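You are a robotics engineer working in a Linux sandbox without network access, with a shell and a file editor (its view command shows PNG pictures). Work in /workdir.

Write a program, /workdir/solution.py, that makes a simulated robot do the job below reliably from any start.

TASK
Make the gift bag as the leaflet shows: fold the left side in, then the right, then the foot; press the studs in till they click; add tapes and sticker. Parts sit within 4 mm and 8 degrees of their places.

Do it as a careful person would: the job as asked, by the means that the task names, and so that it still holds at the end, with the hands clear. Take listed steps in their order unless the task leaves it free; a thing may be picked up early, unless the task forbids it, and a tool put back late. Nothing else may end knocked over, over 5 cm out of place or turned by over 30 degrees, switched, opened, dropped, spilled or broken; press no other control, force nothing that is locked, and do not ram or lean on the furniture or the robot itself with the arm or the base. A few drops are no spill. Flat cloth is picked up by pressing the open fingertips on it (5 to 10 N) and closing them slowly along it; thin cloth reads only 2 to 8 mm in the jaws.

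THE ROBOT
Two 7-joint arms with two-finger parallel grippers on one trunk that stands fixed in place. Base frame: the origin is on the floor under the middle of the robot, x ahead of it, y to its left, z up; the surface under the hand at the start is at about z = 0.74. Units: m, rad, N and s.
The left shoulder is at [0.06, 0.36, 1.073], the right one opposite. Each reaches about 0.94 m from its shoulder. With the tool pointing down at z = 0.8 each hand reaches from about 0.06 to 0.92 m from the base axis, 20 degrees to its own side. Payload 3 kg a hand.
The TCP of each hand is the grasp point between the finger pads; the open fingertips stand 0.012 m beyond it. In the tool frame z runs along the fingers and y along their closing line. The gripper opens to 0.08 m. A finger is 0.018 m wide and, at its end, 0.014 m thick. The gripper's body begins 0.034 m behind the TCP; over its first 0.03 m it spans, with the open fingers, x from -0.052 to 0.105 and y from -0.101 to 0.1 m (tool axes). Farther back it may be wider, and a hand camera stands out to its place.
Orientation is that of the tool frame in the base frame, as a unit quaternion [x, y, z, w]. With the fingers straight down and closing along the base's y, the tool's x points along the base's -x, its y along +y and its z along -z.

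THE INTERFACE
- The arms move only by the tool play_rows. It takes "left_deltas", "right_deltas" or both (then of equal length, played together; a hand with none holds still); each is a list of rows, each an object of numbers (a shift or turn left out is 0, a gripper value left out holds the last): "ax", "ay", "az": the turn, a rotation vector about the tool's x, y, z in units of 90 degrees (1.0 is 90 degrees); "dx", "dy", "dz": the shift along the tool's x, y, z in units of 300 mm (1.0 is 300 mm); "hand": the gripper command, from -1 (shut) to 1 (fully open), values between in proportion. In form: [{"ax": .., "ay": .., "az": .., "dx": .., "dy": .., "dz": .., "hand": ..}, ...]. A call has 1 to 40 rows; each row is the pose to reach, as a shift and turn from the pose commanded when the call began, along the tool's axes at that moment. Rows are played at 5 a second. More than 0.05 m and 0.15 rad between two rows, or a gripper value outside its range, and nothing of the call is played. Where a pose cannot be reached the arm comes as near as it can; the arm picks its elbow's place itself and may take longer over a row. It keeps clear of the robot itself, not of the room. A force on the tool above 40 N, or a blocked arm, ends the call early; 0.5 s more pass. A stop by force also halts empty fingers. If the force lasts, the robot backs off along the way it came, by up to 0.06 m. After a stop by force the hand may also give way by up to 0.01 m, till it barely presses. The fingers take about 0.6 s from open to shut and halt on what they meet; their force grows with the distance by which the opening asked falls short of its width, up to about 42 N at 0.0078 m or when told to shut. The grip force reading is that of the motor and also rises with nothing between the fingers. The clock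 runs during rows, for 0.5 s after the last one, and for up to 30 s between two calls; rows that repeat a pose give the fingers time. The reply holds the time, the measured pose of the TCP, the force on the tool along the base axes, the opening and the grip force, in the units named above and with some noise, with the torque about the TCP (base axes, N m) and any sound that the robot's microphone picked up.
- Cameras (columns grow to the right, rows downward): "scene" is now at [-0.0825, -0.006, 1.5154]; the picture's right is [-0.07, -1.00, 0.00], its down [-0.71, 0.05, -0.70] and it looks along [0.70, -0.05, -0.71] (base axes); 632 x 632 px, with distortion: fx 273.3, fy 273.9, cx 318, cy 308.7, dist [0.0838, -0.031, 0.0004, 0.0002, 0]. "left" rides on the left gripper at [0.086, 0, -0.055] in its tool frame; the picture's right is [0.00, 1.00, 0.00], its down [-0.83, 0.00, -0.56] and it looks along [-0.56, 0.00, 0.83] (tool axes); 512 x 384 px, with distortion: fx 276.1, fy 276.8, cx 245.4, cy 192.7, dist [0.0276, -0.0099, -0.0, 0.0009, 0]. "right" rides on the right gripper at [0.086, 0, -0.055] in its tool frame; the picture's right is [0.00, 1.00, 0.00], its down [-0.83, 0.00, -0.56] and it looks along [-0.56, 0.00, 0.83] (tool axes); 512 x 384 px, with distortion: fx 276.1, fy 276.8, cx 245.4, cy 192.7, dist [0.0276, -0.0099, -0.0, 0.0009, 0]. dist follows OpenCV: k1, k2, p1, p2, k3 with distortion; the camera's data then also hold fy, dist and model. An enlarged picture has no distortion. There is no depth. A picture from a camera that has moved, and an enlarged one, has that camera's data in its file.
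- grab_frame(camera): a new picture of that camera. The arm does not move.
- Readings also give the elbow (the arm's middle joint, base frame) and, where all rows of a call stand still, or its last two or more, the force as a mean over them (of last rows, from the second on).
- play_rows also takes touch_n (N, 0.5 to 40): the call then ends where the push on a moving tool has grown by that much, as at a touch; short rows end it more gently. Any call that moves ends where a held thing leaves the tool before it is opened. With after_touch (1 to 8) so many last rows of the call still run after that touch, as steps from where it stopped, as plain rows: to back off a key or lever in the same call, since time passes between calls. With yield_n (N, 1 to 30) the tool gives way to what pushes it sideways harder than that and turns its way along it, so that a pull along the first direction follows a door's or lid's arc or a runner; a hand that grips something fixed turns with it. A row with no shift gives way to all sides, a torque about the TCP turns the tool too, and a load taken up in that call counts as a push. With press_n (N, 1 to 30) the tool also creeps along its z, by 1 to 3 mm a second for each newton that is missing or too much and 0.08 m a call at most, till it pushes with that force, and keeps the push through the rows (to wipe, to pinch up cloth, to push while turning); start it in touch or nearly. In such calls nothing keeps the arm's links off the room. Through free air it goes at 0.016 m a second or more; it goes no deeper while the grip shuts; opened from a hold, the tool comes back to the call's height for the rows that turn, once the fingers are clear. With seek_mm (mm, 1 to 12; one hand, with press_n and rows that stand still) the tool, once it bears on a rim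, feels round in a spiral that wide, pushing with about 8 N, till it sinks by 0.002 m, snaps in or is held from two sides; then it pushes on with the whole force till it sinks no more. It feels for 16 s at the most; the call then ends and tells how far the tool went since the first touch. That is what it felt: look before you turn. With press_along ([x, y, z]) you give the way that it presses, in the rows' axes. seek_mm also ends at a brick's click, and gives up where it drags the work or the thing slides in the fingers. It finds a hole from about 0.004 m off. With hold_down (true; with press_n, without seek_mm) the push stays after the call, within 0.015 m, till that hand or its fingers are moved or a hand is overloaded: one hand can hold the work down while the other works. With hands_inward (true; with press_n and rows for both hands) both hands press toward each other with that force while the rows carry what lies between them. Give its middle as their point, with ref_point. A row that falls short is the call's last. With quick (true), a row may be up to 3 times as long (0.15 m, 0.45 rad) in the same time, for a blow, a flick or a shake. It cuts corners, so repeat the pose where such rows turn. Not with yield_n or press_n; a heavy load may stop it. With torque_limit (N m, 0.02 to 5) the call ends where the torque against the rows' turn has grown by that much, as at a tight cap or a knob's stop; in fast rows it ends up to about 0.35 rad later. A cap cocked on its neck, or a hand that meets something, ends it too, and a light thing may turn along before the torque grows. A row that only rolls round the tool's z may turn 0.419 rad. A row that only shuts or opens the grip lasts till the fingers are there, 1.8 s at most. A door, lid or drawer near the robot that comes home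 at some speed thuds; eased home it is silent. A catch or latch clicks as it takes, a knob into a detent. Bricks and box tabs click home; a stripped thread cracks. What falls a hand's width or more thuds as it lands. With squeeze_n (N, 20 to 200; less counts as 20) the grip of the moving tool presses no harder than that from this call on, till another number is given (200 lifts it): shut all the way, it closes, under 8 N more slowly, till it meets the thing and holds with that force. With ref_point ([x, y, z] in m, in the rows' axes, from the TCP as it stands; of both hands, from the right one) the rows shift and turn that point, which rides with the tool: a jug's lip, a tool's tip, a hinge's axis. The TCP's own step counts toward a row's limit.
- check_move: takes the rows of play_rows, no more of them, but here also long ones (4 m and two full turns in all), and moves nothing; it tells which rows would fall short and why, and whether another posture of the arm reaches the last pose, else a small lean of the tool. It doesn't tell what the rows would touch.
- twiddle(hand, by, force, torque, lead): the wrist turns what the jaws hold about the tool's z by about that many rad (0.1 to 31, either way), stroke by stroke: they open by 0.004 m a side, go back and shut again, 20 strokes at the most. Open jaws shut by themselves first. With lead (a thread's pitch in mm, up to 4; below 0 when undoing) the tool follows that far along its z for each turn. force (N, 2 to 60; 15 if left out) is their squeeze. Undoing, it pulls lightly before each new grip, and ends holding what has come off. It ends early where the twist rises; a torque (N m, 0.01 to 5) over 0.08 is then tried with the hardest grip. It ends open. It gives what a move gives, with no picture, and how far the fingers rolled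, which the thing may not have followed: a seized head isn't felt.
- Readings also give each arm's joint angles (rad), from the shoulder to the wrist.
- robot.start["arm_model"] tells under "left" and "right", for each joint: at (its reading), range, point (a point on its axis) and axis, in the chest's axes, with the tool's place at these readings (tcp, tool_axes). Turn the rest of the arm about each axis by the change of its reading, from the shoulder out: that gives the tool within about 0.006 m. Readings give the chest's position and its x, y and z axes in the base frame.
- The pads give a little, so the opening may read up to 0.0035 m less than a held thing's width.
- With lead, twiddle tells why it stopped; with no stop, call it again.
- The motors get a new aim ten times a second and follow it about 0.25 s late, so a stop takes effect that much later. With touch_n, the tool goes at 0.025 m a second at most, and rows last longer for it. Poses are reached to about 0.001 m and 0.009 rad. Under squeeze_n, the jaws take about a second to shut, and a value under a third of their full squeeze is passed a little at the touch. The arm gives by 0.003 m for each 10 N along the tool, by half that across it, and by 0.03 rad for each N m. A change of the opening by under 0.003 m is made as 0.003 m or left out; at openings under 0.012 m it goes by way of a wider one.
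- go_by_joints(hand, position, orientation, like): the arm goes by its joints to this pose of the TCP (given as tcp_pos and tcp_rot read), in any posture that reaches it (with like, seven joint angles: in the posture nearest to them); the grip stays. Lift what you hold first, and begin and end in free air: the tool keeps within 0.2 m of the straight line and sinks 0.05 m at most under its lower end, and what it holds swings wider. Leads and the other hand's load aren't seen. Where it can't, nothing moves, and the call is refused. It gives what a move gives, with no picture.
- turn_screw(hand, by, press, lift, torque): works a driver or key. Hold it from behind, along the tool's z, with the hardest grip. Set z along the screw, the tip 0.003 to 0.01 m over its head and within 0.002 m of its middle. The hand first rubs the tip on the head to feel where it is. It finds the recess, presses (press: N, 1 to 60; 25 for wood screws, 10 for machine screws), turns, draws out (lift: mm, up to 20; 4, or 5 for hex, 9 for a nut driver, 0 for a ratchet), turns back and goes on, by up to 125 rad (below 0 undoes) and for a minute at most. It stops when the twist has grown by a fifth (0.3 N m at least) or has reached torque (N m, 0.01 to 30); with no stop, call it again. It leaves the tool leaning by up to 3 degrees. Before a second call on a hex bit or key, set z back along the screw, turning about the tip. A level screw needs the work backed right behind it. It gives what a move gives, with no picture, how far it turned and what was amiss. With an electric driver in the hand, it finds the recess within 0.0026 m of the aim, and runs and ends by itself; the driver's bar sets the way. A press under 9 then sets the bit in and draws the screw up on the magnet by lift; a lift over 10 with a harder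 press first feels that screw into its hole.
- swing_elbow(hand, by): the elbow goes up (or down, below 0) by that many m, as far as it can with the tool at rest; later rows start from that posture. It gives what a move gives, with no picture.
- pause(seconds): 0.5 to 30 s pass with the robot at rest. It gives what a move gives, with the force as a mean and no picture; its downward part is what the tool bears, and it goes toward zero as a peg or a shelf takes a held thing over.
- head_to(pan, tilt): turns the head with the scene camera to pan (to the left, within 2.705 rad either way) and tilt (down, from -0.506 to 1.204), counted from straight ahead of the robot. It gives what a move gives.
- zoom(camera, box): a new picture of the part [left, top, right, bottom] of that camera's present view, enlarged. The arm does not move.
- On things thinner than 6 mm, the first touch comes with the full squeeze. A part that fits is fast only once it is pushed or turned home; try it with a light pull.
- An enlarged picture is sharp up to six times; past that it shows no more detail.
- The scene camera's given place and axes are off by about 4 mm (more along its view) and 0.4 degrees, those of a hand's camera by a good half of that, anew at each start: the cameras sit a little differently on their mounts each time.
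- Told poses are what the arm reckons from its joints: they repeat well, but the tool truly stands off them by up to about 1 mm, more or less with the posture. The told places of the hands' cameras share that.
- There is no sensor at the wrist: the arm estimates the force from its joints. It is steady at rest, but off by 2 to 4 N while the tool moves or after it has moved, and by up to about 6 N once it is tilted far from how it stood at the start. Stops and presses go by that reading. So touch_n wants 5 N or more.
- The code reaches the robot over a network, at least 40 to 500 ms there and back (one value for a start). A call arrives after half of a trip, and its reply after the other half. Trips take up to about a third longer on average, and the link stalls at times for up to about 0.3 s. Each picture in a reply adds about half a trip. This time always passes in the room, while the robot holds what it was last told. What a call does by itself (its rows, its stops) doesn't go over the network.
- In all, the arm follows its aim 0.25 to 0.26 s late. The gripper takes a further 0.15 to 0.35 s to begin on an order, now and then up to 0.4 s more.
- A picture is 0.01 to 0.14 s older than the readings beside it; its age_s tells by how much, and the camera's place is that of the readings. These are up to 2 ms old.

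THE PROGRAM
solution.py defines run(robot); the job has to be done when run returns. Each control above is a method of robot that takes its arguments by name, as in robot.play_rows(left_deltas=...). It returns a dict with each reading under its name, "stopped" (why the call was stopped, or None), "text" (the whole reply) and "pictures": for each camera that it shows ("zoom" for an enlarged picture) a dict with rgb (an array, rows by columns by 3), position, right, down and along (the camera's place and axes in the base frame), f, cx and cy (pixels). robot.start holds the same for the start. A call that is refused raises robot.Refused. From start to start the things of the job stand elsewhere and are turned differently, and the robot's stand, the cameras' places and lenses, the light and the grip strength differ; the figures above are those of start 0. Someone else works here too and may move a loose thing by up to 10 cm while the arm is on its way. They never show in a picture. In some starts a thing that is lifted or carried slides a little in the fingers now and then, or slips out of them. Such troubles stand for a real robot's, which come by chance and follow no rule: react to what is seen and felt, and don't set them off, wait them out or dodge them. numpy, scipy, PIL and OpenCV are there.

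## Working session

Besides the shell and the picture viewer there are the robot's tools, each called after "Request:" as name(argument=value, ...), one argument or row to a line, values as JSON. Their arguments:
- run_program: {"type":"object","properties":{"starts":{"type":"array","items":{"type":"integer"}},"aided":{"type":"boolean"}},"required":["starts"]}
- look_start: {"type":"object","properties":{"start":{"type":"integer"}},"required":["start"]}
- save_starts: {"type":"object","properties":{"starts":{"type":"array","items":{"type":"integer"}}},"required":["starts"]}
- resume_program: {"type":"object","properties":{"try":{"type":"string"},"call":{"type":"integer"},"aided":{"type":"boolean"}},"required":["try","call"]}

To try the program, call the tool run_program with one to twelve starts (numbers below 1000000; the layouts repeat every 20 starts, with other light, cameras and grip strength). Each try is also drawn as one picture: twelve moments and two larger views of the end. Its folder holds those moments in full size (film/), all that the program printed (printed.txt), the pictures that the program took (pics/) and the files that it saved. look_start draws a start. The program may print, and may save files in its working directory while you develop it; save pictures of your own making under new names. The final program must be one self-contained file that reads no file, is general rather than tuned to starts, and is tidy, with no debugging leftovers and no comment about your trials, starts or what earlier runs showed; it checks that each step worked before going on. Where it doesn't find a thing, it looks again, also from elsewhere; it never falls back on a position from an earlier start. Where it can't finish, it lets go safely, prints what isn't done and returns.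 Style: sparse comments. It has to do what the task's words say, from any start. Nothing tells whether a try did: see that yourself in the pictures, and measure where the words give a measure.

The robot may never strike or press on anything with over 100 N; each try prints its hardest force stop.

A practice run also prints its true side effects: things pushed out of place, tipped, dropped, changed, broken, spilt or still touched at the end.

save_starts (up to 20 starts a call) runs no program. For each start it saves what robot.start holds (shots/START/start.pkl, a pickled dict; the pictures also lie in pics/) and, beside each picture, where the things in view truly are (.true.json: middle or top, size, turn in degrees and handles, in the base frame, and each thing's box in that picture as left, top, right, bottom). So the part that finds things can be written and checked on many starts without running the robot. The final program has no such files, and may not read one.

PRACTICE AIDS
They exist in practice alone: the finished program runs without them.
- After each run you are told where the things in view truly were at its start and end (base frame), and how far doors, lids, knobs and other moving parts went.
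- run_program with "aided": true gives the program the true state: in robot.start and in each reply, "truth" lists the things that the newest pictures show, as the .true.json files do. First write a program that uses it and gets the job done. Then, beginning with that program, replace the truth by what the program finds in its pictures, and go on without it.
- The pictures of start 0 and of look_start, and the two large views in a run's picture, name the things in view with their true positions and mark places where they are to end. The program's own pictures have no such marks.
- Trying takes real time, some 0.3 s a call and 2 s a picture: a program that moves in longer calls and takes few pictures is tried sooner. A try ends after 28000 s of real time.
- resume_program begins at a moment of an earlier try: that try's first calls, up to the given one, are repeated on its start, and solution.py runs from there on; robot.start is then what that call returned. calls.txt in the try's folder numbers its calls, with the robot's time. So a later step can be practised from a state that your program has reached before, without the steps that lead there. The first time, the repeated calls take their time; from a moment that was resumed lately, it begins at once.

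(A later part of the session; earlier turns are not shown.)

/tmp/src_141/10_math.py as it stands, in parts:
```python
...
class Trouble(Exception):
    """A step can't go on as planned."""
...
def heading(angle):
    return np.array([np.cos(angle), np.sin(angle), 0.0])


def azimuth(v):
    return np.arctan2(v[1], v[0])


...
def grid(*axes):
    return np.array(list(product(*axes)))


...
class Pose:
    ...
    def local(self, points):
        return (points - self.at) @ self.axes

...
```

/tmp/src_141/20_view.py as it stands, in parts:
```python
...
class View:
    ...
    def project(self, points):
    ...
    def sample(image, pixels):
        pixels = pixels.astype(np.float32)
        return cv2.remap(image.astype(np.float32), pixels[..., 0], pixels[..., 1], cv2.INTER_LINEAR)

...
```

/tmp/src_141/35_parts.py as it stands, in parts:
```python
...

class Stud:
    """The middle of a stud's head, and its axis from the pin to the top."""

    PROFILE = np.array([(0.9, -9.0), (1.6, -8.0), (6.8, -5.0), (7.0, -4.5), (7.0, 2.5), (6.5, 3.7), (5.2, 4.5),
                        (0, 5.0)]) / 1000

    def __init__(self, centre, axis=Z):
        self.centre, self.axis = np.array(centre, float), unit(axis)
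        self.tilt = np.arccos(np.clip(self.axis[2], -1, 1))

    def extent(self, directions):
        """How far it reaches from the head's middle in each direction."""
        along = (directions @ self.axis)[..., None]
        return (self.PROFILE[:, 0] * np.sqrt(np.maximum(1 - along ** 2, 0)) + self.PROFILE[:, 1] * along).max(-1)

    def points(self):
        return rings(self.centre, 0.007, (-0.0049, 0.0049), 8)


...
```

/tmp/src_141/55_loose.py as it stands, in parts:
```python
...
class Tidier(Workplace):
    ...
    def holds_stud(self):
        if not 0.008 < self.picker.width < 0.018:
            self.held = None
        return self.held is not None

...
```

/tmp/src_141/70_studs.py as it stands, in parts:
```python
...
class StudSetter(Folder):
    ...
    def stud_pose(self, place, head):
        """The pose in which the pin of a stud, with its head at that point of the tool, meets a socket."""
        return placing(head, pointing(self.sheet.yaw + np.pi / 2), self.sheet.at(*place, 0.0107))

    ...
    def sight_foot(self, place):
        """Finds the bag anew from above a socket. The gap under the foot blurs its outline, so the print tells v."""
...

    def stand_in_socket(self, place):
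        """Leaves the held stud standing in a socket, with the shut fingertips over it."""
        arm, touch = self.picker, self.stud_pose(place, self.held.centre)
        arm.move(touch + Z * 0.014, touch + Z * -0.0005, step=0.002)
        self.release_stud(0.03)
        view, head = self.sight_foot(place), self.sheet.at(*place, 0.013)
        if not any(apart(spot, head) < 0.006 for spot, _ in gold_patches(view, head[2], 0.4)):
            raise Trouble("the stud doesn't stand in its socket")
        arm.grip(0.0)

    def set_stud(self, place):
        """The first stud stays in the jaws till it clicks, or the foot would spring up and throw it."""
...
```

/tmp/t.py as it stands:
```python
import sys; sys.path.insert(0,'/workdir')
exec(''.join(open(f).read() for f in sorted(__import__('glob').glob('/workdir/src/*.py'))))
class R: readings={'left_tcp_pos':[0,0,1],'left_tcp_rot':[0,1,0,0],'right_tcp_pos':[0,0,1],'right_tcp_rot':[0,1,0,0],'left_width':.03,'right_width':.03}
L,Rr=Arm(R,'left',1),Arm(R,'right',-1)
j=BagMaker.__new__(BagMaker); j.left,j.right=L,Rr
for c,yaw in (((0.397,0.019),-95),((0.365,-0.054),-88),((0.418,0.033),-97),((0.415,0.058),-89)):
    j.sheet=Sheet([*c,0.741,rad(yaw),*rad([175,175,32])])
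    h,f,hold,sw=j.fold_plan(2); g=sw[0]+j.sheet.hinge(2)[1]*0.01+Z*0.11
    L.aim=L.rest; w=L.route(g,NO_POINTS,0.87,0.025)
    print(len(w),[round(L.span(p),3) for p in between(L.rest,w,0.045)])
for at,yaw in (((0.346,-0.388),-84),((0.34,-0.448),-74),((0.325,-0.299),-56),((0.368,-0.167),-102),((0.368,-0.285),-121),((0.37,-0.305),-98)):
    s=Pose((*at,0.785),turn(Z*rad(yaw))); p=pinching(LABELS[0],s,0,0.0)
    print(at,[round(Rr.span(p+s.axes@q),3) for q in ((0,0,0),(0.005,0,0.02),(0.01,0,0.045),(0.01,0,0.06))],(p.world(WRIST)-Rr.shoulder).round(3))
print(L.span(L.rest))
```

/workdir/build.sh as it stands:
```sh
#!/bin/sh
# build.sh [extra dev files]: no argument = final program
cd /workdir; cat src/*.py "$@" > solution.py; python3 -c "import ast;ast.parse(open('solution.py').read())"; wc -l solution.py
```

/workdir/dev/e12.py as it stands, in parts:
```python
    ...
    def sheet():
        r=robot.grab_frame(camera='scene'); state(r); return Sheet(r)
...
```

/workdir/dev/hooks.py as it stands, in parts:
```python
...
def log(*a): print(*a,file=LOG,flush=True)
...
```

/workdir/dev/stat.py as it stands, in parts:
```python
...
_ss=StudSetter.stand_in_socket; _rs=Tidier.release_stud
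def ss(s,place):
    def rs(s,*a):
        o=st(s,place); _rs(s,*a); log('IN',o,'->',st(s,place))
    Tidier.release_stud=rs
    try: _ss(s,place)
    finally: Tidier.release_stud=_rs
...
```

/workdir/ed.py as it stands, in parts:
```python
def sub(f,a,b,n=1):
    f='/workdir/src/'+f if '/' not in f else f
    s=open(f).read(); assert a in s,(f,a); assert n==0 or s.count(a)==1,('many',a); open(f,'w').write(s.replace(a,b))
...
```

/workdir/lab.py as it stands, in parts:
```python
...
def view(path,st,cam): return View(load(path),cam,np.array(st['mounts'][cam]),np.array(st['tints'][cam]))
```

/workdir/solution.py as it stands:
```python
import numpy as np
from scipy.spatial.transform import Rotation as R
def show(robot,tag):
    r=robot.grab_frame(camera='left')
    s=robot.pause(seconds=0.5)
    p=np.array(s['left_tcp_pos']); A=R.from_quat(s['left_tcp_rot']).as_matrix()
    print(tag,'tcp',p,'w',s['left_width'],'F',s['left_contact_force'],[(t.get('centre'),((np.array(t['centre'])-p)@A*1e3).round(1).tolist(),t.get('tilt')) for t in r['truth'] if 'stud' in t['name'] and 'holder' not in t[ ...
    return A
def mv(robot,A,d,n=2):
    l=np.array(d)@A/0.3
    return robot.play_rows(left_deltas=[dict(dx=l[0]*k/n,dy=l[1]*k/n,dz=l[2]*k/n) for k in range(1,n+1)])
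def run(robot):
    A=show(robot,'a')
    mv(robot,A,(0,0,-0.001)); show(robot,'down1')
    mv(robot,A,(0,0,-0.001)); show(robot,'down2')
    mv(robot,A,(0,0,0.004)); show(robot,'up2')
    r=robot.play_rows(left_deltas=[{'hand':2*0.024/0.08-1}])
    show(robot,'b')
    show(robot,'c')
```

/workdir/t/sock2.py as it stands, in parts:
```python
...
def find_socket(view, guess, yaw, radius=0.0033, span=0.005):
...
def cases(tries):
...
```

View /tmp/m1.png

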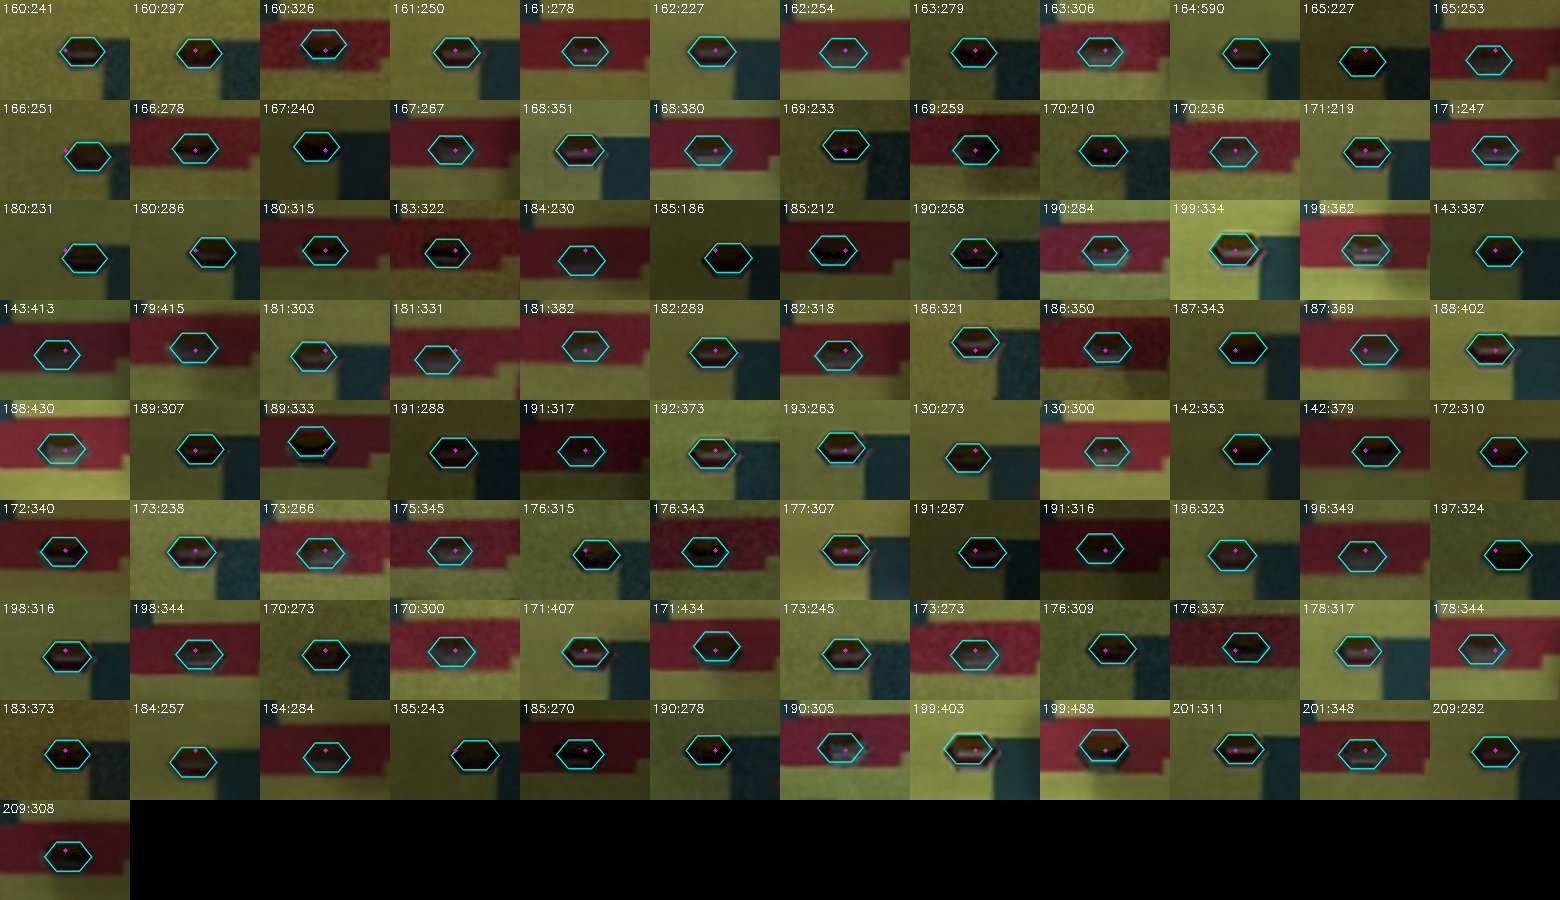

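```bash
cd /workdir; grep -n "^STUD_PLACES\|^HALF_U\|^HINGE_RISE\|^SIDE\|^FOOT\|^CAMERA" src/*.py; grep -n -A8 "^def grid\|^def rings" src/10_math.py; cat > t/sock3.py <<'E'
from t.sock2 import *
C=[]
for d,f,g,st in cases('140 133 132 128 126'.split()):
    v=V(f,mount=np.array(st['mounts']['left']),tint=np.array(st['tints']['left'])); aim=tcp(V(g)); aim[2]=st['table_z']+0.0055
    C.append((v,aim,azimuth(-v.told.axes[:,0]),f))
def fs(view, guess, yaw, radius, k, fn, off, span=0.005):
    image = cv2.GaussianBlur(np.log(view.rgb + off), (0, 0), 0.6)
    shifts = grid(np.arange(-span, span+1e-6, 0.00025), np.arange(-span, span+1e-6, 0.00025), [0.0])
    scores = []
    for side in range(6):
        out = heading(yaw + np.pi / 2 + side * np.pi / 3)
        edge = guess + out * radius * 0.866 + np.cross(Z, out) * np.linspace(-0.35, 0.35, 5)[:, None] * radius
        inner, outer = (view.sample(image, view.project(shifts[:, None] + edge + out * k)) for k in (-k, k))
        scores.append(np.linalg.norm((outer - inner).mean(1), axis=-1))
    score = fn(np.array(scores))
    best = np.argmax(score)
    far = np.linalg.norm(shifts - shifts[best], axis=1) > 0.0018
    return shifts[best], score[best], score[far].max()
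F={'geo':lambda s:np.exp(np.log(s+0.02).mean(0)),'min':lambda s:s.min(0),'harm':lambda s:1/np.mean(1/(s+0.02),axis=0)}
ref=None
for n,fn in F.items():
  for R in(0.0035,0.0038):
    for k in(0.0005,0.0008):
        r=[fs(v,a,y,R,k,fn,12.) for v,a,y,f in C]; S=np.array([x[0] for x in r])*1e3; b=np.array([x[1] for x in r]); q=b/np.array([x[2] for x in r])
        ref=S if ref is None else ref
        print(n,R,k,'best min %.2f mean %.2f  ratio min %.2f p10 %.2f'%(b.min(),b.mean(),q.min(),np.percentile(q,10)),'second max %.2f'%max(x[2] for x in r),'maxdiff %.1f'%np.linalg.norm(S-ref,axis=1).max(),S.mean(0),S.std(0))
E
./py.sh t/sock3.py
```

```text
src/10_math.py:19:HALF_U, HALF_V = 0.08, 0.11
src/10_math.py:20:SIDE, FOOT, FOOT_TAPER = 0.092, 0.04, 0.006
src/10_math.py:23:HINGE_RISE = (0.0003, 0.001, 0.002)
src/10_math.py:25:STUD_PLACES = ((0.0, -0.09), (-0.055, -0.09), (0.055, -0.09))
src/30_sheet.py:160:CAMERA = Pose((0.086, 0, -0.055), np.c_[(0, 1, 0), (-0.8265, 0, -0.5629), (-0.5629, 0, 0.8265)])
src/60_fold.py:8:SIDE_SWEEP = ((8, 0.105), (10, 0.082), (25, 0.078), (45, 0.075), (70, 0.065), (90, 0.055), (110, 0.045), (130, 0.035),
src/60_fold.py:10:FOOT_SWEEP = ((13, 0.055), (20, 0.036), (40, 0.034), (70, 0.032), (90, 0.03), (110, 0.028), (130, 0.025), (145, 0.024))
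105:def grid(*axes):
106-    return np.array(list(product(*axes)))
107-
108-
109:def rings(centre, radius, heights=(0.0,), count=4):
110-    """Points on level circles round a centre."""
111-    return centre + np.array([radius * heading(2 * np.pi * k / count) + Z * h for k in range(count) for h in heights])
112-
113-
114-def solve(misses, x, width, rounds=5):
115-    """Robust least squares. Misses and unknowns come in units of their spread; misses beyond `width` count little."""
116-    for _ in range(rounds):
117-        miss = misses(x)
geo 0.0035 0.0005 best min 0.34 mean 0.80  ratio min 1.06 p10 1.21 second max 0.47 maxdiff 0.0 [0.456 0.021 0.   ] [0.698 1.034 0.   ]
geo 0.0035 0.0008 best min 0.46 mean 1.03  ratio min 1.02 p10 1.18 second max 0.67 maxdiff 3.8 [0.438 0.008 0.   ] [0.772 1.041 0.   ]
geo 0.0038 0.0005 best min 0.35 mean 0.77  ratio min 1.26 p10 1.38 second max 0.41 maxdiff 0.7 [0.528 0.054 0.   ] [0.732 1.032 0.   ]
geo 0.0038 0.0008 best min 0.49 mean 1.01  ratio min 1.14 p10 1.29 second max 0.68 maxdiff 0.6 [0.477 0.031 0.   ] [0.71  1.034 0.   ]
min 0.0035 0.0005 best min 0.24 mean 0.56  ratio min 1.21 p10 1.44 second max 0.25 maxdiff 1.1 [0.495 0.108 0.   ] [0.782 1.022 0.   ]
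min 0.0035 0.0008 best min 0.35 mean 0.71  ratio min 1.12 p10 1.35 second max 0.42 maxdiff 1.1 [0.528 0.111 0.   ] [0.747 1.046 0.   ]
min 0.0038 0.0005 best min 0.26 mean 0.56  ratio min 1.41 p10 1.64 second max 0.25 maxdiff 0.9 [0.451 0.018 0.   ] [0.729 0.989 0.   ]
min 0.0038 0.0008 best min 0.37 mean 0.72  ratio min 1.27 p10 1.47 second max 0.39 maxdiff 0.8 [ 0.443 -0.034  0.   ] [0.72  1.005 0.   ]
harm 0.0035 0.0005 best min 0.32 mean 0.78  ratio min 1.17 p10 1.34 second max 0.41 maxdiff 0.6 [0.477 0.039 0.   ] [0.71  1.034 0.   ]
harm 0.0035 0.0008 best min 0.44 mean 0.99  ratio min 1.07 p10 1.26 second max 0.62 maxdiff 0.8 [0.513 0.028 0.   ] [0.718 1.032 0.   ]
harm 0.0038 0.0005 best min 0.34 mean 0.75  ratio min 1.36 p10 1.46 second max 0.38 maxdiff 0.7 [0.503 0.044 0.   ] [0.727 1.04  0.   ]
harm 0.0038 0.0008 best min 0.48 mean 0.98  ratio min 1.21 p10 1.36 second max 0.61 maxdiff 0.9 [0.474 0.028 0.   ] [0.705 1.03  0.   ]
```

```bash
cd /workdir; cat ed.py; cat > /tmp/e.py <<'E'
from ed import *
sub('src/35_parts.py','''class Stud:
''','''def find_socket(view, guess, yaw):
    """The middle of a socket near a guess, or None. All six sides of its hole have to show against the print."""
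    image = cv2.GaussianBlur(np.log(view.rgb + 12.0), (0, 0), 0.6)
    spots, contrasts = guess + grid(range(-20, 21), range(-20, 21), [0]) / 4000, []
    for side in range(6):
        out = heading(yaw + (side + 0.5) * np.pi / 3)
        chords = spots[:, None] + np.cross(Z, out) * np.linspace(-0.0013, 0.0013, 5)[:, None]
        inner, outer = (view.sample(image, view.project(chords + out * radius)) for radius in (0.0028, 0.0038))
        contrasts.append(np.linalg.norm((outer - inner).mean(1), axis=-1))
    scores = np.min(contrasts, axis=0)
    return spots[np.argmax(scores)] if scores.max() > 0.18 else None


class Stud:
''')
sub('src/70_studs.py','''    def stand_in_socket(self, place):
        """Leaves the held stud standing in a socket, with the shut fingertips over it."""
        arm, touch = self.picker, self.stud_pose(place, self.held.centre)
''','''    def stand_in_socket(self, place, view):
        """Leaves the held stud standing in a socket that the view shows, with the shut fingertips over it."""
        arm, touch, guess = self.picker, self.stud_pose(place, self.held.centre), self.sheet.at(*place, 0.005)
        socket = find_socket(view, guess, self.sheet.yaw)
        if socket is not None:
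            touch += socket - guess
''')
sub('src/70_studs.py','''        self.sight_foot(place)
        if not self.holds_stud():
            raise Trouble("the stud slipped out")
        if self.filled:
            self.stand_in_socket(place)
''','''        view = self.sight_foot(place)
        if not self.holds_stud():
            raise Trouble("the stud slipped out")
        if self.filled:
            self.stand_in_socket(place, view)
''')
sub('dev/stat.py','def ss(s,place):','def ss(s,place,view):\n    g=s.sheet.at(*place,0.005); k=find_socket(view,g,s.sheet.yaw); log("SOCK",None if k is None else (s.sheet.local(k)-s.sheet.local(g))[:2]*1e3)')
sub('dev/stat.py','try: _ss(s,place)','try: _ss(s,place,view)')
E
./py.sh /tmp/e.py; ./build.sh dev/hooks.py dev/stat.py; grep -n "__add__" -A3 src/10_math.py; cat sm.sh
```

```text
def sub(f,a,b,n=1):
    f='/workdir/src/'+f if '/' not in f else f
    s=open(f).read(); assert a in s,(f,a); assert n==0 or s.count(a)==1,('many',a); open(f,'w').write(s.replace(a,b))
def cut(f,a,b,new):
    f='/workdir/src/'+f if '/' not in f else f
    s=open(f).read(); i=s.index(a); j=len(s) if b is None else s.index(b,i); open(f,'w').write(s[:i]+new+s[j:])
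1973 solution.py
130:    def __add__(self, shift):
131-        return Pose(self.at + shift, self.axes)
132-
133-    def world(self, points):
#!/bin/sh
# sm.sh TRY: short summary of each start of a try
for d in /workdir/runs/$1*; do echo "== $(basename $d)"; cat $d/printed.txt | tail -${2:-8}; grep -E "!.*(force|short|block|left|thud)|label_err|recover" $d/log.txt | sed -E 's/array//g; s/ +/ /g' | cut -c1-150; done
```

Request:
run_program(
  starts=[160,166,180,181,185,206,211,218],
  aided=true,
)

```text
start 160: the program ran to its end; ended at 815 s after 497 calls; force stops 0; side effects: none; picture: runs/148_start160/film.png
truly, at the start (base frame, m): printed sheet middle [0.708, 0.084, 0.74], turned -99.0 degrees; white tape strip middle [0.639, -0.302, 0.785], turned -66.0 degrees; white tape strip middle [0.694, -0.278, 0.785], turned -66.0 degrees; purple sticker middle [0.753, -0.25, 0.786], turned -66.0 degrees; gold press stud middle [0.689, 0.266, 0.747], turned 38.0 degrees; gold press stud middle [0.815, 0.303, 0.747], turned 67.0 degrees; gold press stud middle [0.645, 0.16, 0.748], turned -151.0 degrees; printed sheet right flap middle [0.69, -0.038, 0.756], turned to 19.7 degrees (shut 180.0, open 0.0); stud holder middle [0.718, 0.34, 0.748], turned -90.0 degrees; tape strip holder middle [0.707, -0.294, 0.762], turned -66.0 degrees; printed sheet left flap middle [0.728, 0.206, 0.756], turned to 19.7 degrees (shut 180.0, open 0.0); printed sheet foot flap middle [0.581, 0.104, 0.751], turned to 32.0 degrees (shut 180.0, open 0.0)
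truly, at the end (base frame, m): printed sheet middle [0.667, 0.008, 0.74], turned -91.0 degrees; white tape strip middle [0.634, 0.008, 0.744], turned -91.0 degrees; white tape strip middle [0.745, 0.008, 0.744], turned -91.0 degrees; purple sticker middle [0.689, 0.008, 0.744], turned -91.0 degrees; gold press stud middle [0.578, 0.009, 0.749], turned 37.0 degrees; gold press stud middle [0.578, 0.064, 0.749], turned 66.0 degrees; gold press stud middle [0.577, -0.046, 0.749], turned 149.0 degrees; bagged purple dress middle [0.304, -0.764, 0.845], turned 90.0 degrees
truly, parts that move: printed sheet right flap turns from 180 (shut) to 0 (open) degrees: 19.7 at the start, 19.2 to 180.3 on the way, 179.7 at the end; printed sheet left flap turns from 180 (shut) to 0 (open) degrees: 19.7 at the start, 17.5 to 180.3 on the way, 179.6 at the end; printed sheet foot flap turns from 180 (shut) to 0 (open) degrees: 32 at the start, 32 to 180.3 on the way, 179.6 at the end
The gift bag is made.

start 166: the program ran to its end; ended at 688 s after 481 calls; force stops 0; side effects: none; picture: runs/148_start166/film.png
truly, at the start (base frame, m): printed sheet middle [0.457, -0.036, 0.74], turned -64.0 degrees; white tape strip middle [0.488, -0.333, 0.785], turned -124.0 degrees; white tape strip middle [0.538, -0.367, 0.785], turned -124.0 degrees; purple sticker middle [0.592, -0.402, 0.786], turned -124.0 degrees; gold press stud middle [0.417, 0.187, 0.747], turned -106.0 degrees; gold press stud middle [0.593, 0.283, 0.747], turned -99.0 degrees; gold press stud middle [0.425, -0.043, 0.748], turned -37.0 degrees; printed sheet left flap middle [0.404, 0.075, 0.756], turned to 19.7 degrees (shut 180.0, open 0.0); stud holder middle [0.468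, 0.24, 0.748], turned -90.0 degrees; leaflet middle [0.73, -0.039, 0.873], turned -89.0 degrees; tape strip holder middle [0.531, -0.386, 0.762], turned -124.0 degrees; printed sheet right flap middle [0.512, -0.147, 0.756], turned to 19.7 degrees (shut 180.0, open 0.0); printed sheet foot flap middle [0.342, -0.092, 0.751], turned to 32.0 degrees (shut 180.0, open 0.0)
truly, at the end (base frame, m): printed sheet middle [0.496, 0.007, 0.74], turned -86.0 degrees; white tape strip middle [0.463, 0.006, 0.744], turned -87.0 degrees; white tape strip middle [0.577, 0.012, 0.744], turned -86.0 degrees; purple sticker middle [0.519, 0.01, 0.744], turned -87.0 degrees; gold press stud middle [0.403, 0.056, 0.749], turned -12.0 degrees; gold press stud middle [0.41, -0.053, 0.749], turned -91.0 degrees; gold press stud middle [0.407, 0.002, 0.749], turned -34.0 degrees; tape strip holder middle [0.531, -0.385, 0.762], turned -124.0 degrees; stud holder middle [0.468, 0.24, 0.748], turned -90.0 degrees
truly, parts that move: printed sheet left flap turns from 180 (shut) to 0 (open) degrees: 19.7 at the start, 18.3 to 180.3 on the way, 179.6 at the end; printed sheet right flap turns from 180 (shut) to 0 (open) degrees: 19.7 at the start, 19.7 to 180.3 on the way, 179.7 at the end; printed sheet foot flap turns from 180 (shut) to 0 (open) degrees: 32 at the start, 32 to 180.3 on the way, 179.6 at the end
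The gift bag is made.

start 180: the program ran to its end; ended at 858 s after 511 calls; force stops 0; side effects: none; picture: runs/148_start180/film.png
truly, at the start (base frame, m): printed sheet middle [0.708, 0.084, 0.74], turned -99.0 degrees; white tape strip middle [0.639, -0.302, 0.785], turned -66.0 degrees; white tape strip middle [0.694, -0.278, 0.785], turned -66.0 degrees; purple sticker middle [0.753, -0.25, 0.786], turned -66.0 degrees; gold press stud middle [0.689, 0.266, 0.747], turned 38.0 degrees; gold press stud middle [0.815, 0.303, 0.747], turned 67.0 degrees; gold press stud middle [0.645, 0.16, 0.748], turned -151.0 degrees; printed sheet right flap middle [0.69, -0.038, 0.756], turned to 19.7 degrees (shut 180.0, open 0.0); printed sheet foot flap middle [0.581, 0.104, 0.751], turned to 32.0 degrees (shut 180.0, open 0.0); tape strip holder middle [0.707, -0.294, 0.762], turned -66.0 degrees; printed sheet left flap middle [0.728, 0.206, 0.756], turned to 19.7 degrees (shut 180.0, open 0.0); stud holder middle [0.718, 0.34, 0.748], turned -90.0 degrees
truly, at the end (base frame, m): printed sheet middle [0.668, -0.013, 0.74], turned -91.0 degrees; white tape strip middle [0.632, -0.011, 0.744], turned -90.0 degrees; white tape strip middle [0.748, -0.013, 0.744], turned -90.0 degrees; purple sticker middle [0.691, -0.012, 0.744], turned -90.0 degrees; gold press stud middle [0.579, -0.012, 0.749], turned 37.0 degrees; gold press stud middle [0.58, 0.043, 0.749], turned 66.0 degrees; gold press stud middle [0.578, -0.067, 0.749], turned 137.0 degrees; bagged purple dress middle [0.304, -0.764, 0.845], turned 90.0 degrees
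truly, parts that move: printed sheet right flap turns from 180 (shut) to 0 (open) degrees: 19.7 at the start, 19.2 to 180.3 on the way, 179.7 at the end; printed sheet foot flap turns from 180 (shut) to 0 (open) degrees: 32 at the start, 32 to 180.3 on the way, 179.6 at the end; printed sheet left flap turns from 180 (shut) to 0 (open) degrees: 19.7 at the start, 19.7 to 180.3 on the way, 179.6 at the end
The gift bag is made.

start 181: the program ran to its end; ended at 691 s after 460 calls; force stops 0; side effects: none; picture: runs/148_start181/film.png
truly, at the start (base frame, m): printed sheet middle [0.478, -0.086, 0.74], turned -92.0 degrees; white tape strip middle [0.453, -0.358, 0.785], turned -90.0 degrees; white tape strip middle [0.513, -0.357, 0.785], turned -90.0 degrees; purple sticker middle [0.578, -0.355, 0.786], turned -90.0 degrees; gold press stud middle [0.383, 0.183, 0.747], turned -115.0 degrees; gold press stud middle [0.465, -0.026, 0.748], turned 18.0 degrees; gold press stud middle [0.351, 0.065, 0.747], turned -162.0 degrees; stud holder middle [0.468, 0.19, 0.748], turned -90.0 degrees; tape strip holder middle [0.518, -0.377, 0.762], turned -90.0 degrees; printed sheet left flap middle [0.484, 0.037, 0.756], turned to 19.7 degrees (shut 180.0, open 0.0); printed sheet right flap middle [0.475, -0.21, 0.756], turned to 19.7 degrees (shut 180.0, open 0.0); leaflet middle [0.723, -0.071, 0.873], turned -90.0 degrees; printed sheet foot flap middle [0.35, -0.082, 0.751], turned to 32.0 degrees (shut 180.0, open 0.0)
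truly, at the end (base frame, m): printed sheet middle [0.484, 0.011, 0.74], turned -92.0 degrees; white tape strip middle [0.565, 0.009, 0.744], turned -92.0 degrees; white tape strip middle [0.45, 0.012, 0.744], turned -92.0 degrees; purple sticker middle [0.507, 0.011, 0.744], turned -92.0 degrees; gold press stud middle [0.396, 0.014, 0.749], turned -116.0 degrees; gold press stud middle [0.394, -0.041, 0.749], turned -35.0 degrees; gold press stud middle [0.397, 0.069, 0.749], turned -164.0 degrees; tape strip holder middle [0.518, -0.377, 0.762], turned -90.0 degrees
truly, parts that move: printed sheet left flap turns from 180 (shut) to 0 (open) degrees: 19.7 at the start, 19.3 to 180.3 on the way, 179.6 at the end; printed sheet right flap turns from 180 (shut) to 0 (open) degrees: 19.7 at the start, 19.7 to 180.3 on the way, 179.7 at the end; printed sheet foot flap turns from 180 (shut) to 0 (open) degrees: 32 at the start, 32 to 180.3 on the way, 179.6 at the end
The gift bag is made.

start 185: the program ran to its end; ended at 617 s after 443 calls; force stops 0; side effects: none; picture: runs/148_start185/film.png
truly, at the start (base frame, m): printed sheet middle [0.414, 0.028, 0.74], turned -110.0 degrees; white tape strip middle [0.368, -0.285, 0.785], turned -121.0 degrees; white tape strip middle [0.42, -0.316, 0.785], turned -121.0 degrees; purple sticker middle [0.477, -0.348, 0.786], turned -121.0 degrees; gold press stud middle [0.486, 0.223, 0.747], turned -7.0 degrees; gold press stud middle [0.314, 0.187, 0.747], turned -20.0 degrees; gold press stud middle [0.348, 0.225, 0.747], turned 177.0 degrees; printed sheet left flap middle [0.458, 0.143, 0.756], turned to 19.7 degrees (shut 180.0, open 0.0); leaflet middle [0.681, 0.124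, 0.873], turned -92.0 degrees; stud holder middle [0.418, 0.29, 0.748], turned -90.0 degrees; tape strip holder middle [0.414, -0.336, 0.762], turned -121.0 degrees; printed sheet right flap middle [0.373, -0.089, 0.756], turned to 19.7 degrees (shut 180.0, open 0.0); printed sheet foot flap middle [0.294, 0.072, 0.751], turned to 32.0 degrees (shut 180.0, open 0.0)
truly, at the end (base frame, m): printed sheet middle [0.446, 0.08, 0.74], turned -92.0 degrees; white tape strip middle [0.411, 0.082, 0.744], turned -92.0 degrees; white tape strip middle [0.524, 0.078, 0.744], turned -92.0 degrees; purple sticker middle [0.468, 0.079, 0.744], turned -92.0 degrees; gold press stud middle [0.359, 0.138, 0.749], turned -9.0 degrees; gold press stud middle [0.354, 0.028, 0.749], turned -17.0 degrees; gold press stud middle [0.357, 0.083, 0.749], turned 175.0 degrees; tape strip holder middle [0.414, -0.336, 0.762], turned -121.0 degrees; stud holder middle [0.418, 0.29, 0.748], turned -90.0 degrees
truly, parts that move: printed sheet left flap turns from 180 (shut) to 0 (open) degrees: 19.7 at the start, 19.7 to 180.3 on the way, 179.6 at the end; printed sheet right flap turns from 180 (shut) to 0 (open) degrees: 19.7 at the start, 18.7 to 180.3 on the way, 179.7 at the end; printed sheet foot flap turns from 180 (shut) to 0 (open) degrees: 32 at the start, 32 to 180.3 on the way, 179.6 at the end
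The gift bag is made.

start 206: the program ran to its end; ended at 679 s after 484 calls; force stops 0; side effects: none; picture: runs/148_start206/film.png
truly, at the start (base frame, m): printed sheet middle [0.457, -0.036, 0.74], turned -64.0 degrees; white tape strip middle [0.488, -0.333, 0.785], turned -124.0 degrees; white tape strip middle [0.538, -0.367, 0.785], turned -124.0 degrees; purple sticker middle [0.593, -0.402, 0.786], turned -124.0 degrees; gold press stud middle [0.593, 0.283, 0.747], turned -99.0 degrees; leaflet middle [0.73, -0.039, 0.873], turned -89.0 degrees; tape strip holder middle [0.531, -0.386, 0.762], turned -124.0 degrees; printed sheet right flap middle [0.512, -0.147, 0.756], turned to 19.7 degrees (shut 180.0, open 0.0); stud holder middle [0.468, 0.24, 0.748], turned -90.0 degrees; printed sheet left flap middle [0.404, 0.076, 0.756], turned to 19.7 degrees (shut 180.0, open 0.0); printed sheet foot flap middle [0.342, -0.092, 0.751], turned to 32.0 degrees (shut 180.0, open 0.0)
truly, at the end (base frame, m): printed sheet middle [0.495, 0.018, 0.74], turned -90.0 degrees; white tape strip middle [0.46, 0.019, 0.744], turned -90.0 degrees; white tape strip middle [0.576, 0.016, 0.744], turned -90.0 degrees; purple sticker middle [0.52, 0.018, 0.744], turned -90.0 degrees; gold press stud middle [0.406, 0.072, 0.749], turned -15.0 degrees; gold press stud middle [0.407, -0.038, 0.749], turned -98.0 degrees; gold press stud middle [0.406, 0.017, 0.749], turned -37.0 degrees; tape strip holder middle [0.531, -0.386, 0.762], turned -124.0 degrees; stud holder middle [0.468, 0.24, 0.748], turned -90.0 degrees
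truly, parts that move: printed sheet right flap turns from 180 (shut) to 0 (open) degrees: 19.7 at the start, 19.7 to 180.3 on the way, 179.7 at the end; printed sheet left flap turns from 180 (shut) to 0 (open) degrees: 19.7 at the start, 18.2 to 180.3 on the way, 179.6 at the end; printed sheet foot flap turns from 180 (shut) to 0 (open) degrees: 32 at the start, 32 to 180.3 on the way, 179.6 at the end
The gift bag is made.

start 211: the program ran to its end; ended at 637 s after 457 calls; force stops 0; side effects: none; picture: runs/148_start211/film.png
truly, at the start (base frame, m): printed sheet middle [0.466, -0.095, 0.74], turned -102.0 degrees; white tape strip middle [0.346, -0.388, 0.785], turned -84.0 degrees; white tape strip middle [0.405, -0.382, 0.785], turned -84.0 degrees; purple sticker middle [0.47, -0.373, 0.786], turned -84.0 degrees; gold press stud middle [0.594, 0.294, 0.747], turned 116.0 degrees; gold press stud middle [0.583, 0.213, 0.747], turned 18.0 degrees; leaflet middle [0.72, 0.022, 0.873], turned -90.0 degrees; stud holder middle [0.468, 0.24, 0.748], turned -90.0 degrees; printed sheet right flap middle [0.442, -0.217, 0.756], turned to 19.5 degrees (shut 180.0, open 0.0); printed sheet left flap middle [0.492, 0.025, 0.756], turned to 19.5 degrees (shut 180.0, open 0.0); tape strip holder middle [0.412, -0.401, 0.762], turned -84.0 degrees; printed sheet foot flap middle [0.341, -0.069, 0.751], turned to 32.0 degrees (shut 180.0, open 0.0)
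truly, at the end (base frame, m): printed sheet middle [0.498, -0.025, 0.74], turned -89.0 degrees; white tape strip middle [0.577, -0.023, 0.744], turned -89.0 degrees; white tape strip middle [0.462, -0.025, 0.744], turned -89.0 degrees; purple sticker middle [0.52, -0.023, 0.744], turned -89.0 degrees; gold press stud middle [0.409, -0.08, 0.749], turned 119.0 degrees; gold press stud middle [0.408, 0.03, 0.749], turned 19.0 degrees; gold press stud middle [0.409, -0.025, 0.749], turned 116.0 degrees; tape strip holder middle [0.412, -0.401, 0.762], turned -84.0 degrees; stud holder middle [0.468, 0.24, 0.748], turned -90.0 degrees
truly, parts that move: printed sheet right flap turns from 180 (shut) to 0 (open) degrees: 19.5 at the start, 19.2 to 180.3 on the way, 179.7 at the end; printed sheet left flap turns from 180 (shut) to 0 (open) degrees: 19.5 at the start, 19.5 to 180.3 on the way, 179.6 at the end; printed sheet foot flap turns from 180 (shut) to 0 (open) degrees: 32 at the start, 32 to 180.3 on the way, 179.6 at the end
The gift bag is made.

start 218: the program ran to its end; ended at 698 s after 504 calls; force stops 0; side effects: none; picture: runs/148_start218/film.png
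truly, at the start (base frame, m): printed sheet middle [0.508, 0.006, 0.74], turned -90.0 degrees; white tape strip middle [0.466, -0.296, 0.785], turned -93.0 degrees; white tape strip middle [0.526, -0.299, 0.785], turned -93.0 degrees; purple sticker middle [0.591, -0.3, 0.786], turned -93.0 degrees; gold press stud middle [0.528, 0.303, 0.747], turned 76.0 degrees; gold press stud middle [0.547, 0.071, 0.748], turned -109.0 degrees; stud holder middle [0.468, 0.24, 0.748], turned -90.0 degrees; printed sheet left flap middle [0.509, 0.129, 0.756], turned to 19.7 degrees (shut 180.0, open 0.0); tape strip holder middle [0.53, -0.319, 0.762], turned -93.0 degrees; printed sheet right flap middle [0.509, -0.118, 0.756], turned to 19.7 degrees (shut 180.0, open 0.0); printed sheet foot flap middle [0.38, 0.006, 0.751], turned to 32.0 degrees (shut 180.0, open 0.0); leaflet middle [0.736, -0.034, 0.873], turned -88.0 degrees
truly, at the end (base frame, m): printed sheet middle [0.504, 0.072, 0.74], turned -87.0 degrees; white tape strip middle [0.469, 0.072, 0.744], turned -87.0 degrees; white tape strip middle [0.585, 0.075, 0.744], turned -88.0 degrees; purple sticker middle [0.527, 0.072, 0.744], turned -88.0 degrees; gold press stud middle [0.416, 0.068, 0.749], turned 44.0 degrees; gold press stud middle [0.413, 0.123, 0.749], turned 76.0 degrees; gold press stud middle [0.418, 0.013, 0.749], turned -36.0 degrees; tape strip holder middle [0.53, -0.319, 0.762], turned -93.0 degrees; stud holder middle [0.468, 0.24, 0.748], turned -90.0 degrees
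truly, parts that move: printed sheet left flap turns from 180 (shut) to 0 (open) degrees: 19.7 at the start, 15.9 to 180.3 on the way, 179.6 at the end; printed sheet right flap turns from 180 (shut) to 0 (open) degrees: 19.7 at the start, 19.5 to 180.3 on the way, 179.7 at the end; printed sheet foot flap turns from 180 (shut) to 0 (open) degrees: 32 at the start, 32 to 180.3 on the way, 179.6 at the end
setting stud 1: the stud has gone
The gift bag is made.
```

```bash
cd /workdir; grep -h "^SOCK\|^IN" runs/148_*/log.txt | paste - -
```

```text
SOCK [-2.   0.5]	IN [ 0  1 12]/0 5N -> [ 1  1 10]/0 0N
SOCK [-0.2  0.3]	IN [ 0  2 11]/0 4N -> [-1  1 10]/0 -2N
SOCK [-2.2  0.6]	IN [ 0  1 11]/0 4N -> [ 0  1 10]/0 -3N
SOCK [-0.2  0.3]	IN [ 0  0 12]/0 7N -> [ 0  1 10]/0 -2N
SOCK [-1.3  0.5]	IN [ 0  1 11]/0 3N -> [-1  2 10]/0 1N
SOCK [1.5 0. ]	IN [ 0  1 10]/0 4N -> [ 0  1 10]/0 1N
SOCK [0.5 0.5]	IN [ 0  1 10]/0 4N -> [ 0  1 10]/0 -0N
SOCK [-0.   0.2]	IN [ 1  2 10]/0 6N -> [ 1  2 10]/0 0N
SOCK [-2.   0.5]	IN [ 1  1 10]/1 2N -> [ 0  1 10]/0 -2N
SOCK [0.2 0.8]	IN [ 0  3 11]/1 2N -> [ 0  1 10]/0 -2N
SOCK [-2.   0.5]	IN [-1  2 11]/0 6N -> [-1  2 10]/0 0N
SOCK [2. 1.]	IN [-1  1 11]/1 2N -> [-1  0 10]/0 -1N
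SOCK [-2.5  0.4]	IN [ 0  1 11]/0 3N -> [ 0  1 10]/0 -1N
SOCK [0.5 0.5]	IN [-1  1 11]/1 5N -> [ 1  2 10]/0 -0N
SOCK [1.2 0.3]	IN [-1  1 12]/1 5N -> [ 0  1 10]/0 -0N
SOCK [0. 0.]	IN [-1  0 12]/0 4N -> [ 1  1 10]/0 -1N
```

```bash
cd /workdir; ./build.sh; python3 /tmp/unused.py; awk 'length>120' solution.py | wc -l; cp solution.py /tmp/final_149.py; rm -rf /tmp/src_149; cp -r src /tmp/src_149
cat > /tmp/chk.py <<'E'
import sys,re,math
# paste-free check: reads "start N" + "truly, at the end" lines from stdin
for line in sys.stdin:
    f=lambda n:[(float(a),float(b),float(c),float(d)) for a,b,c,d in re.findall(n+r' middle \[([-\d.]+), ([-\d.]+), ([-\d.]+)\], turned ([-\d.]+)',line)]
    s=f('printed sheet')
    if not s: continue
    x,y,_,w=s[0]; c,n=math.cos(math.radians(w)),math.sin(math.radians(w))
    L=lambda p:(round(((p[0]-x)*c+(p[1]-y)*n)*1e3),round((-(p[0]-x)*n+(p[1]-y)*c)*1e3),round(p[2]*1e3),round((p[3]-w+90)%180-90))
    print(line[:4],sorted(map(L,f('tape strip'))),list(map(L,f('sticker'))),[q[:3] for q in sorted(map(L,f('press stud')))])
E
```

```text
1868 solution.py
once: ['numpy', '__add__', 'run']
undefined in move {'width', 'step'}
0
```

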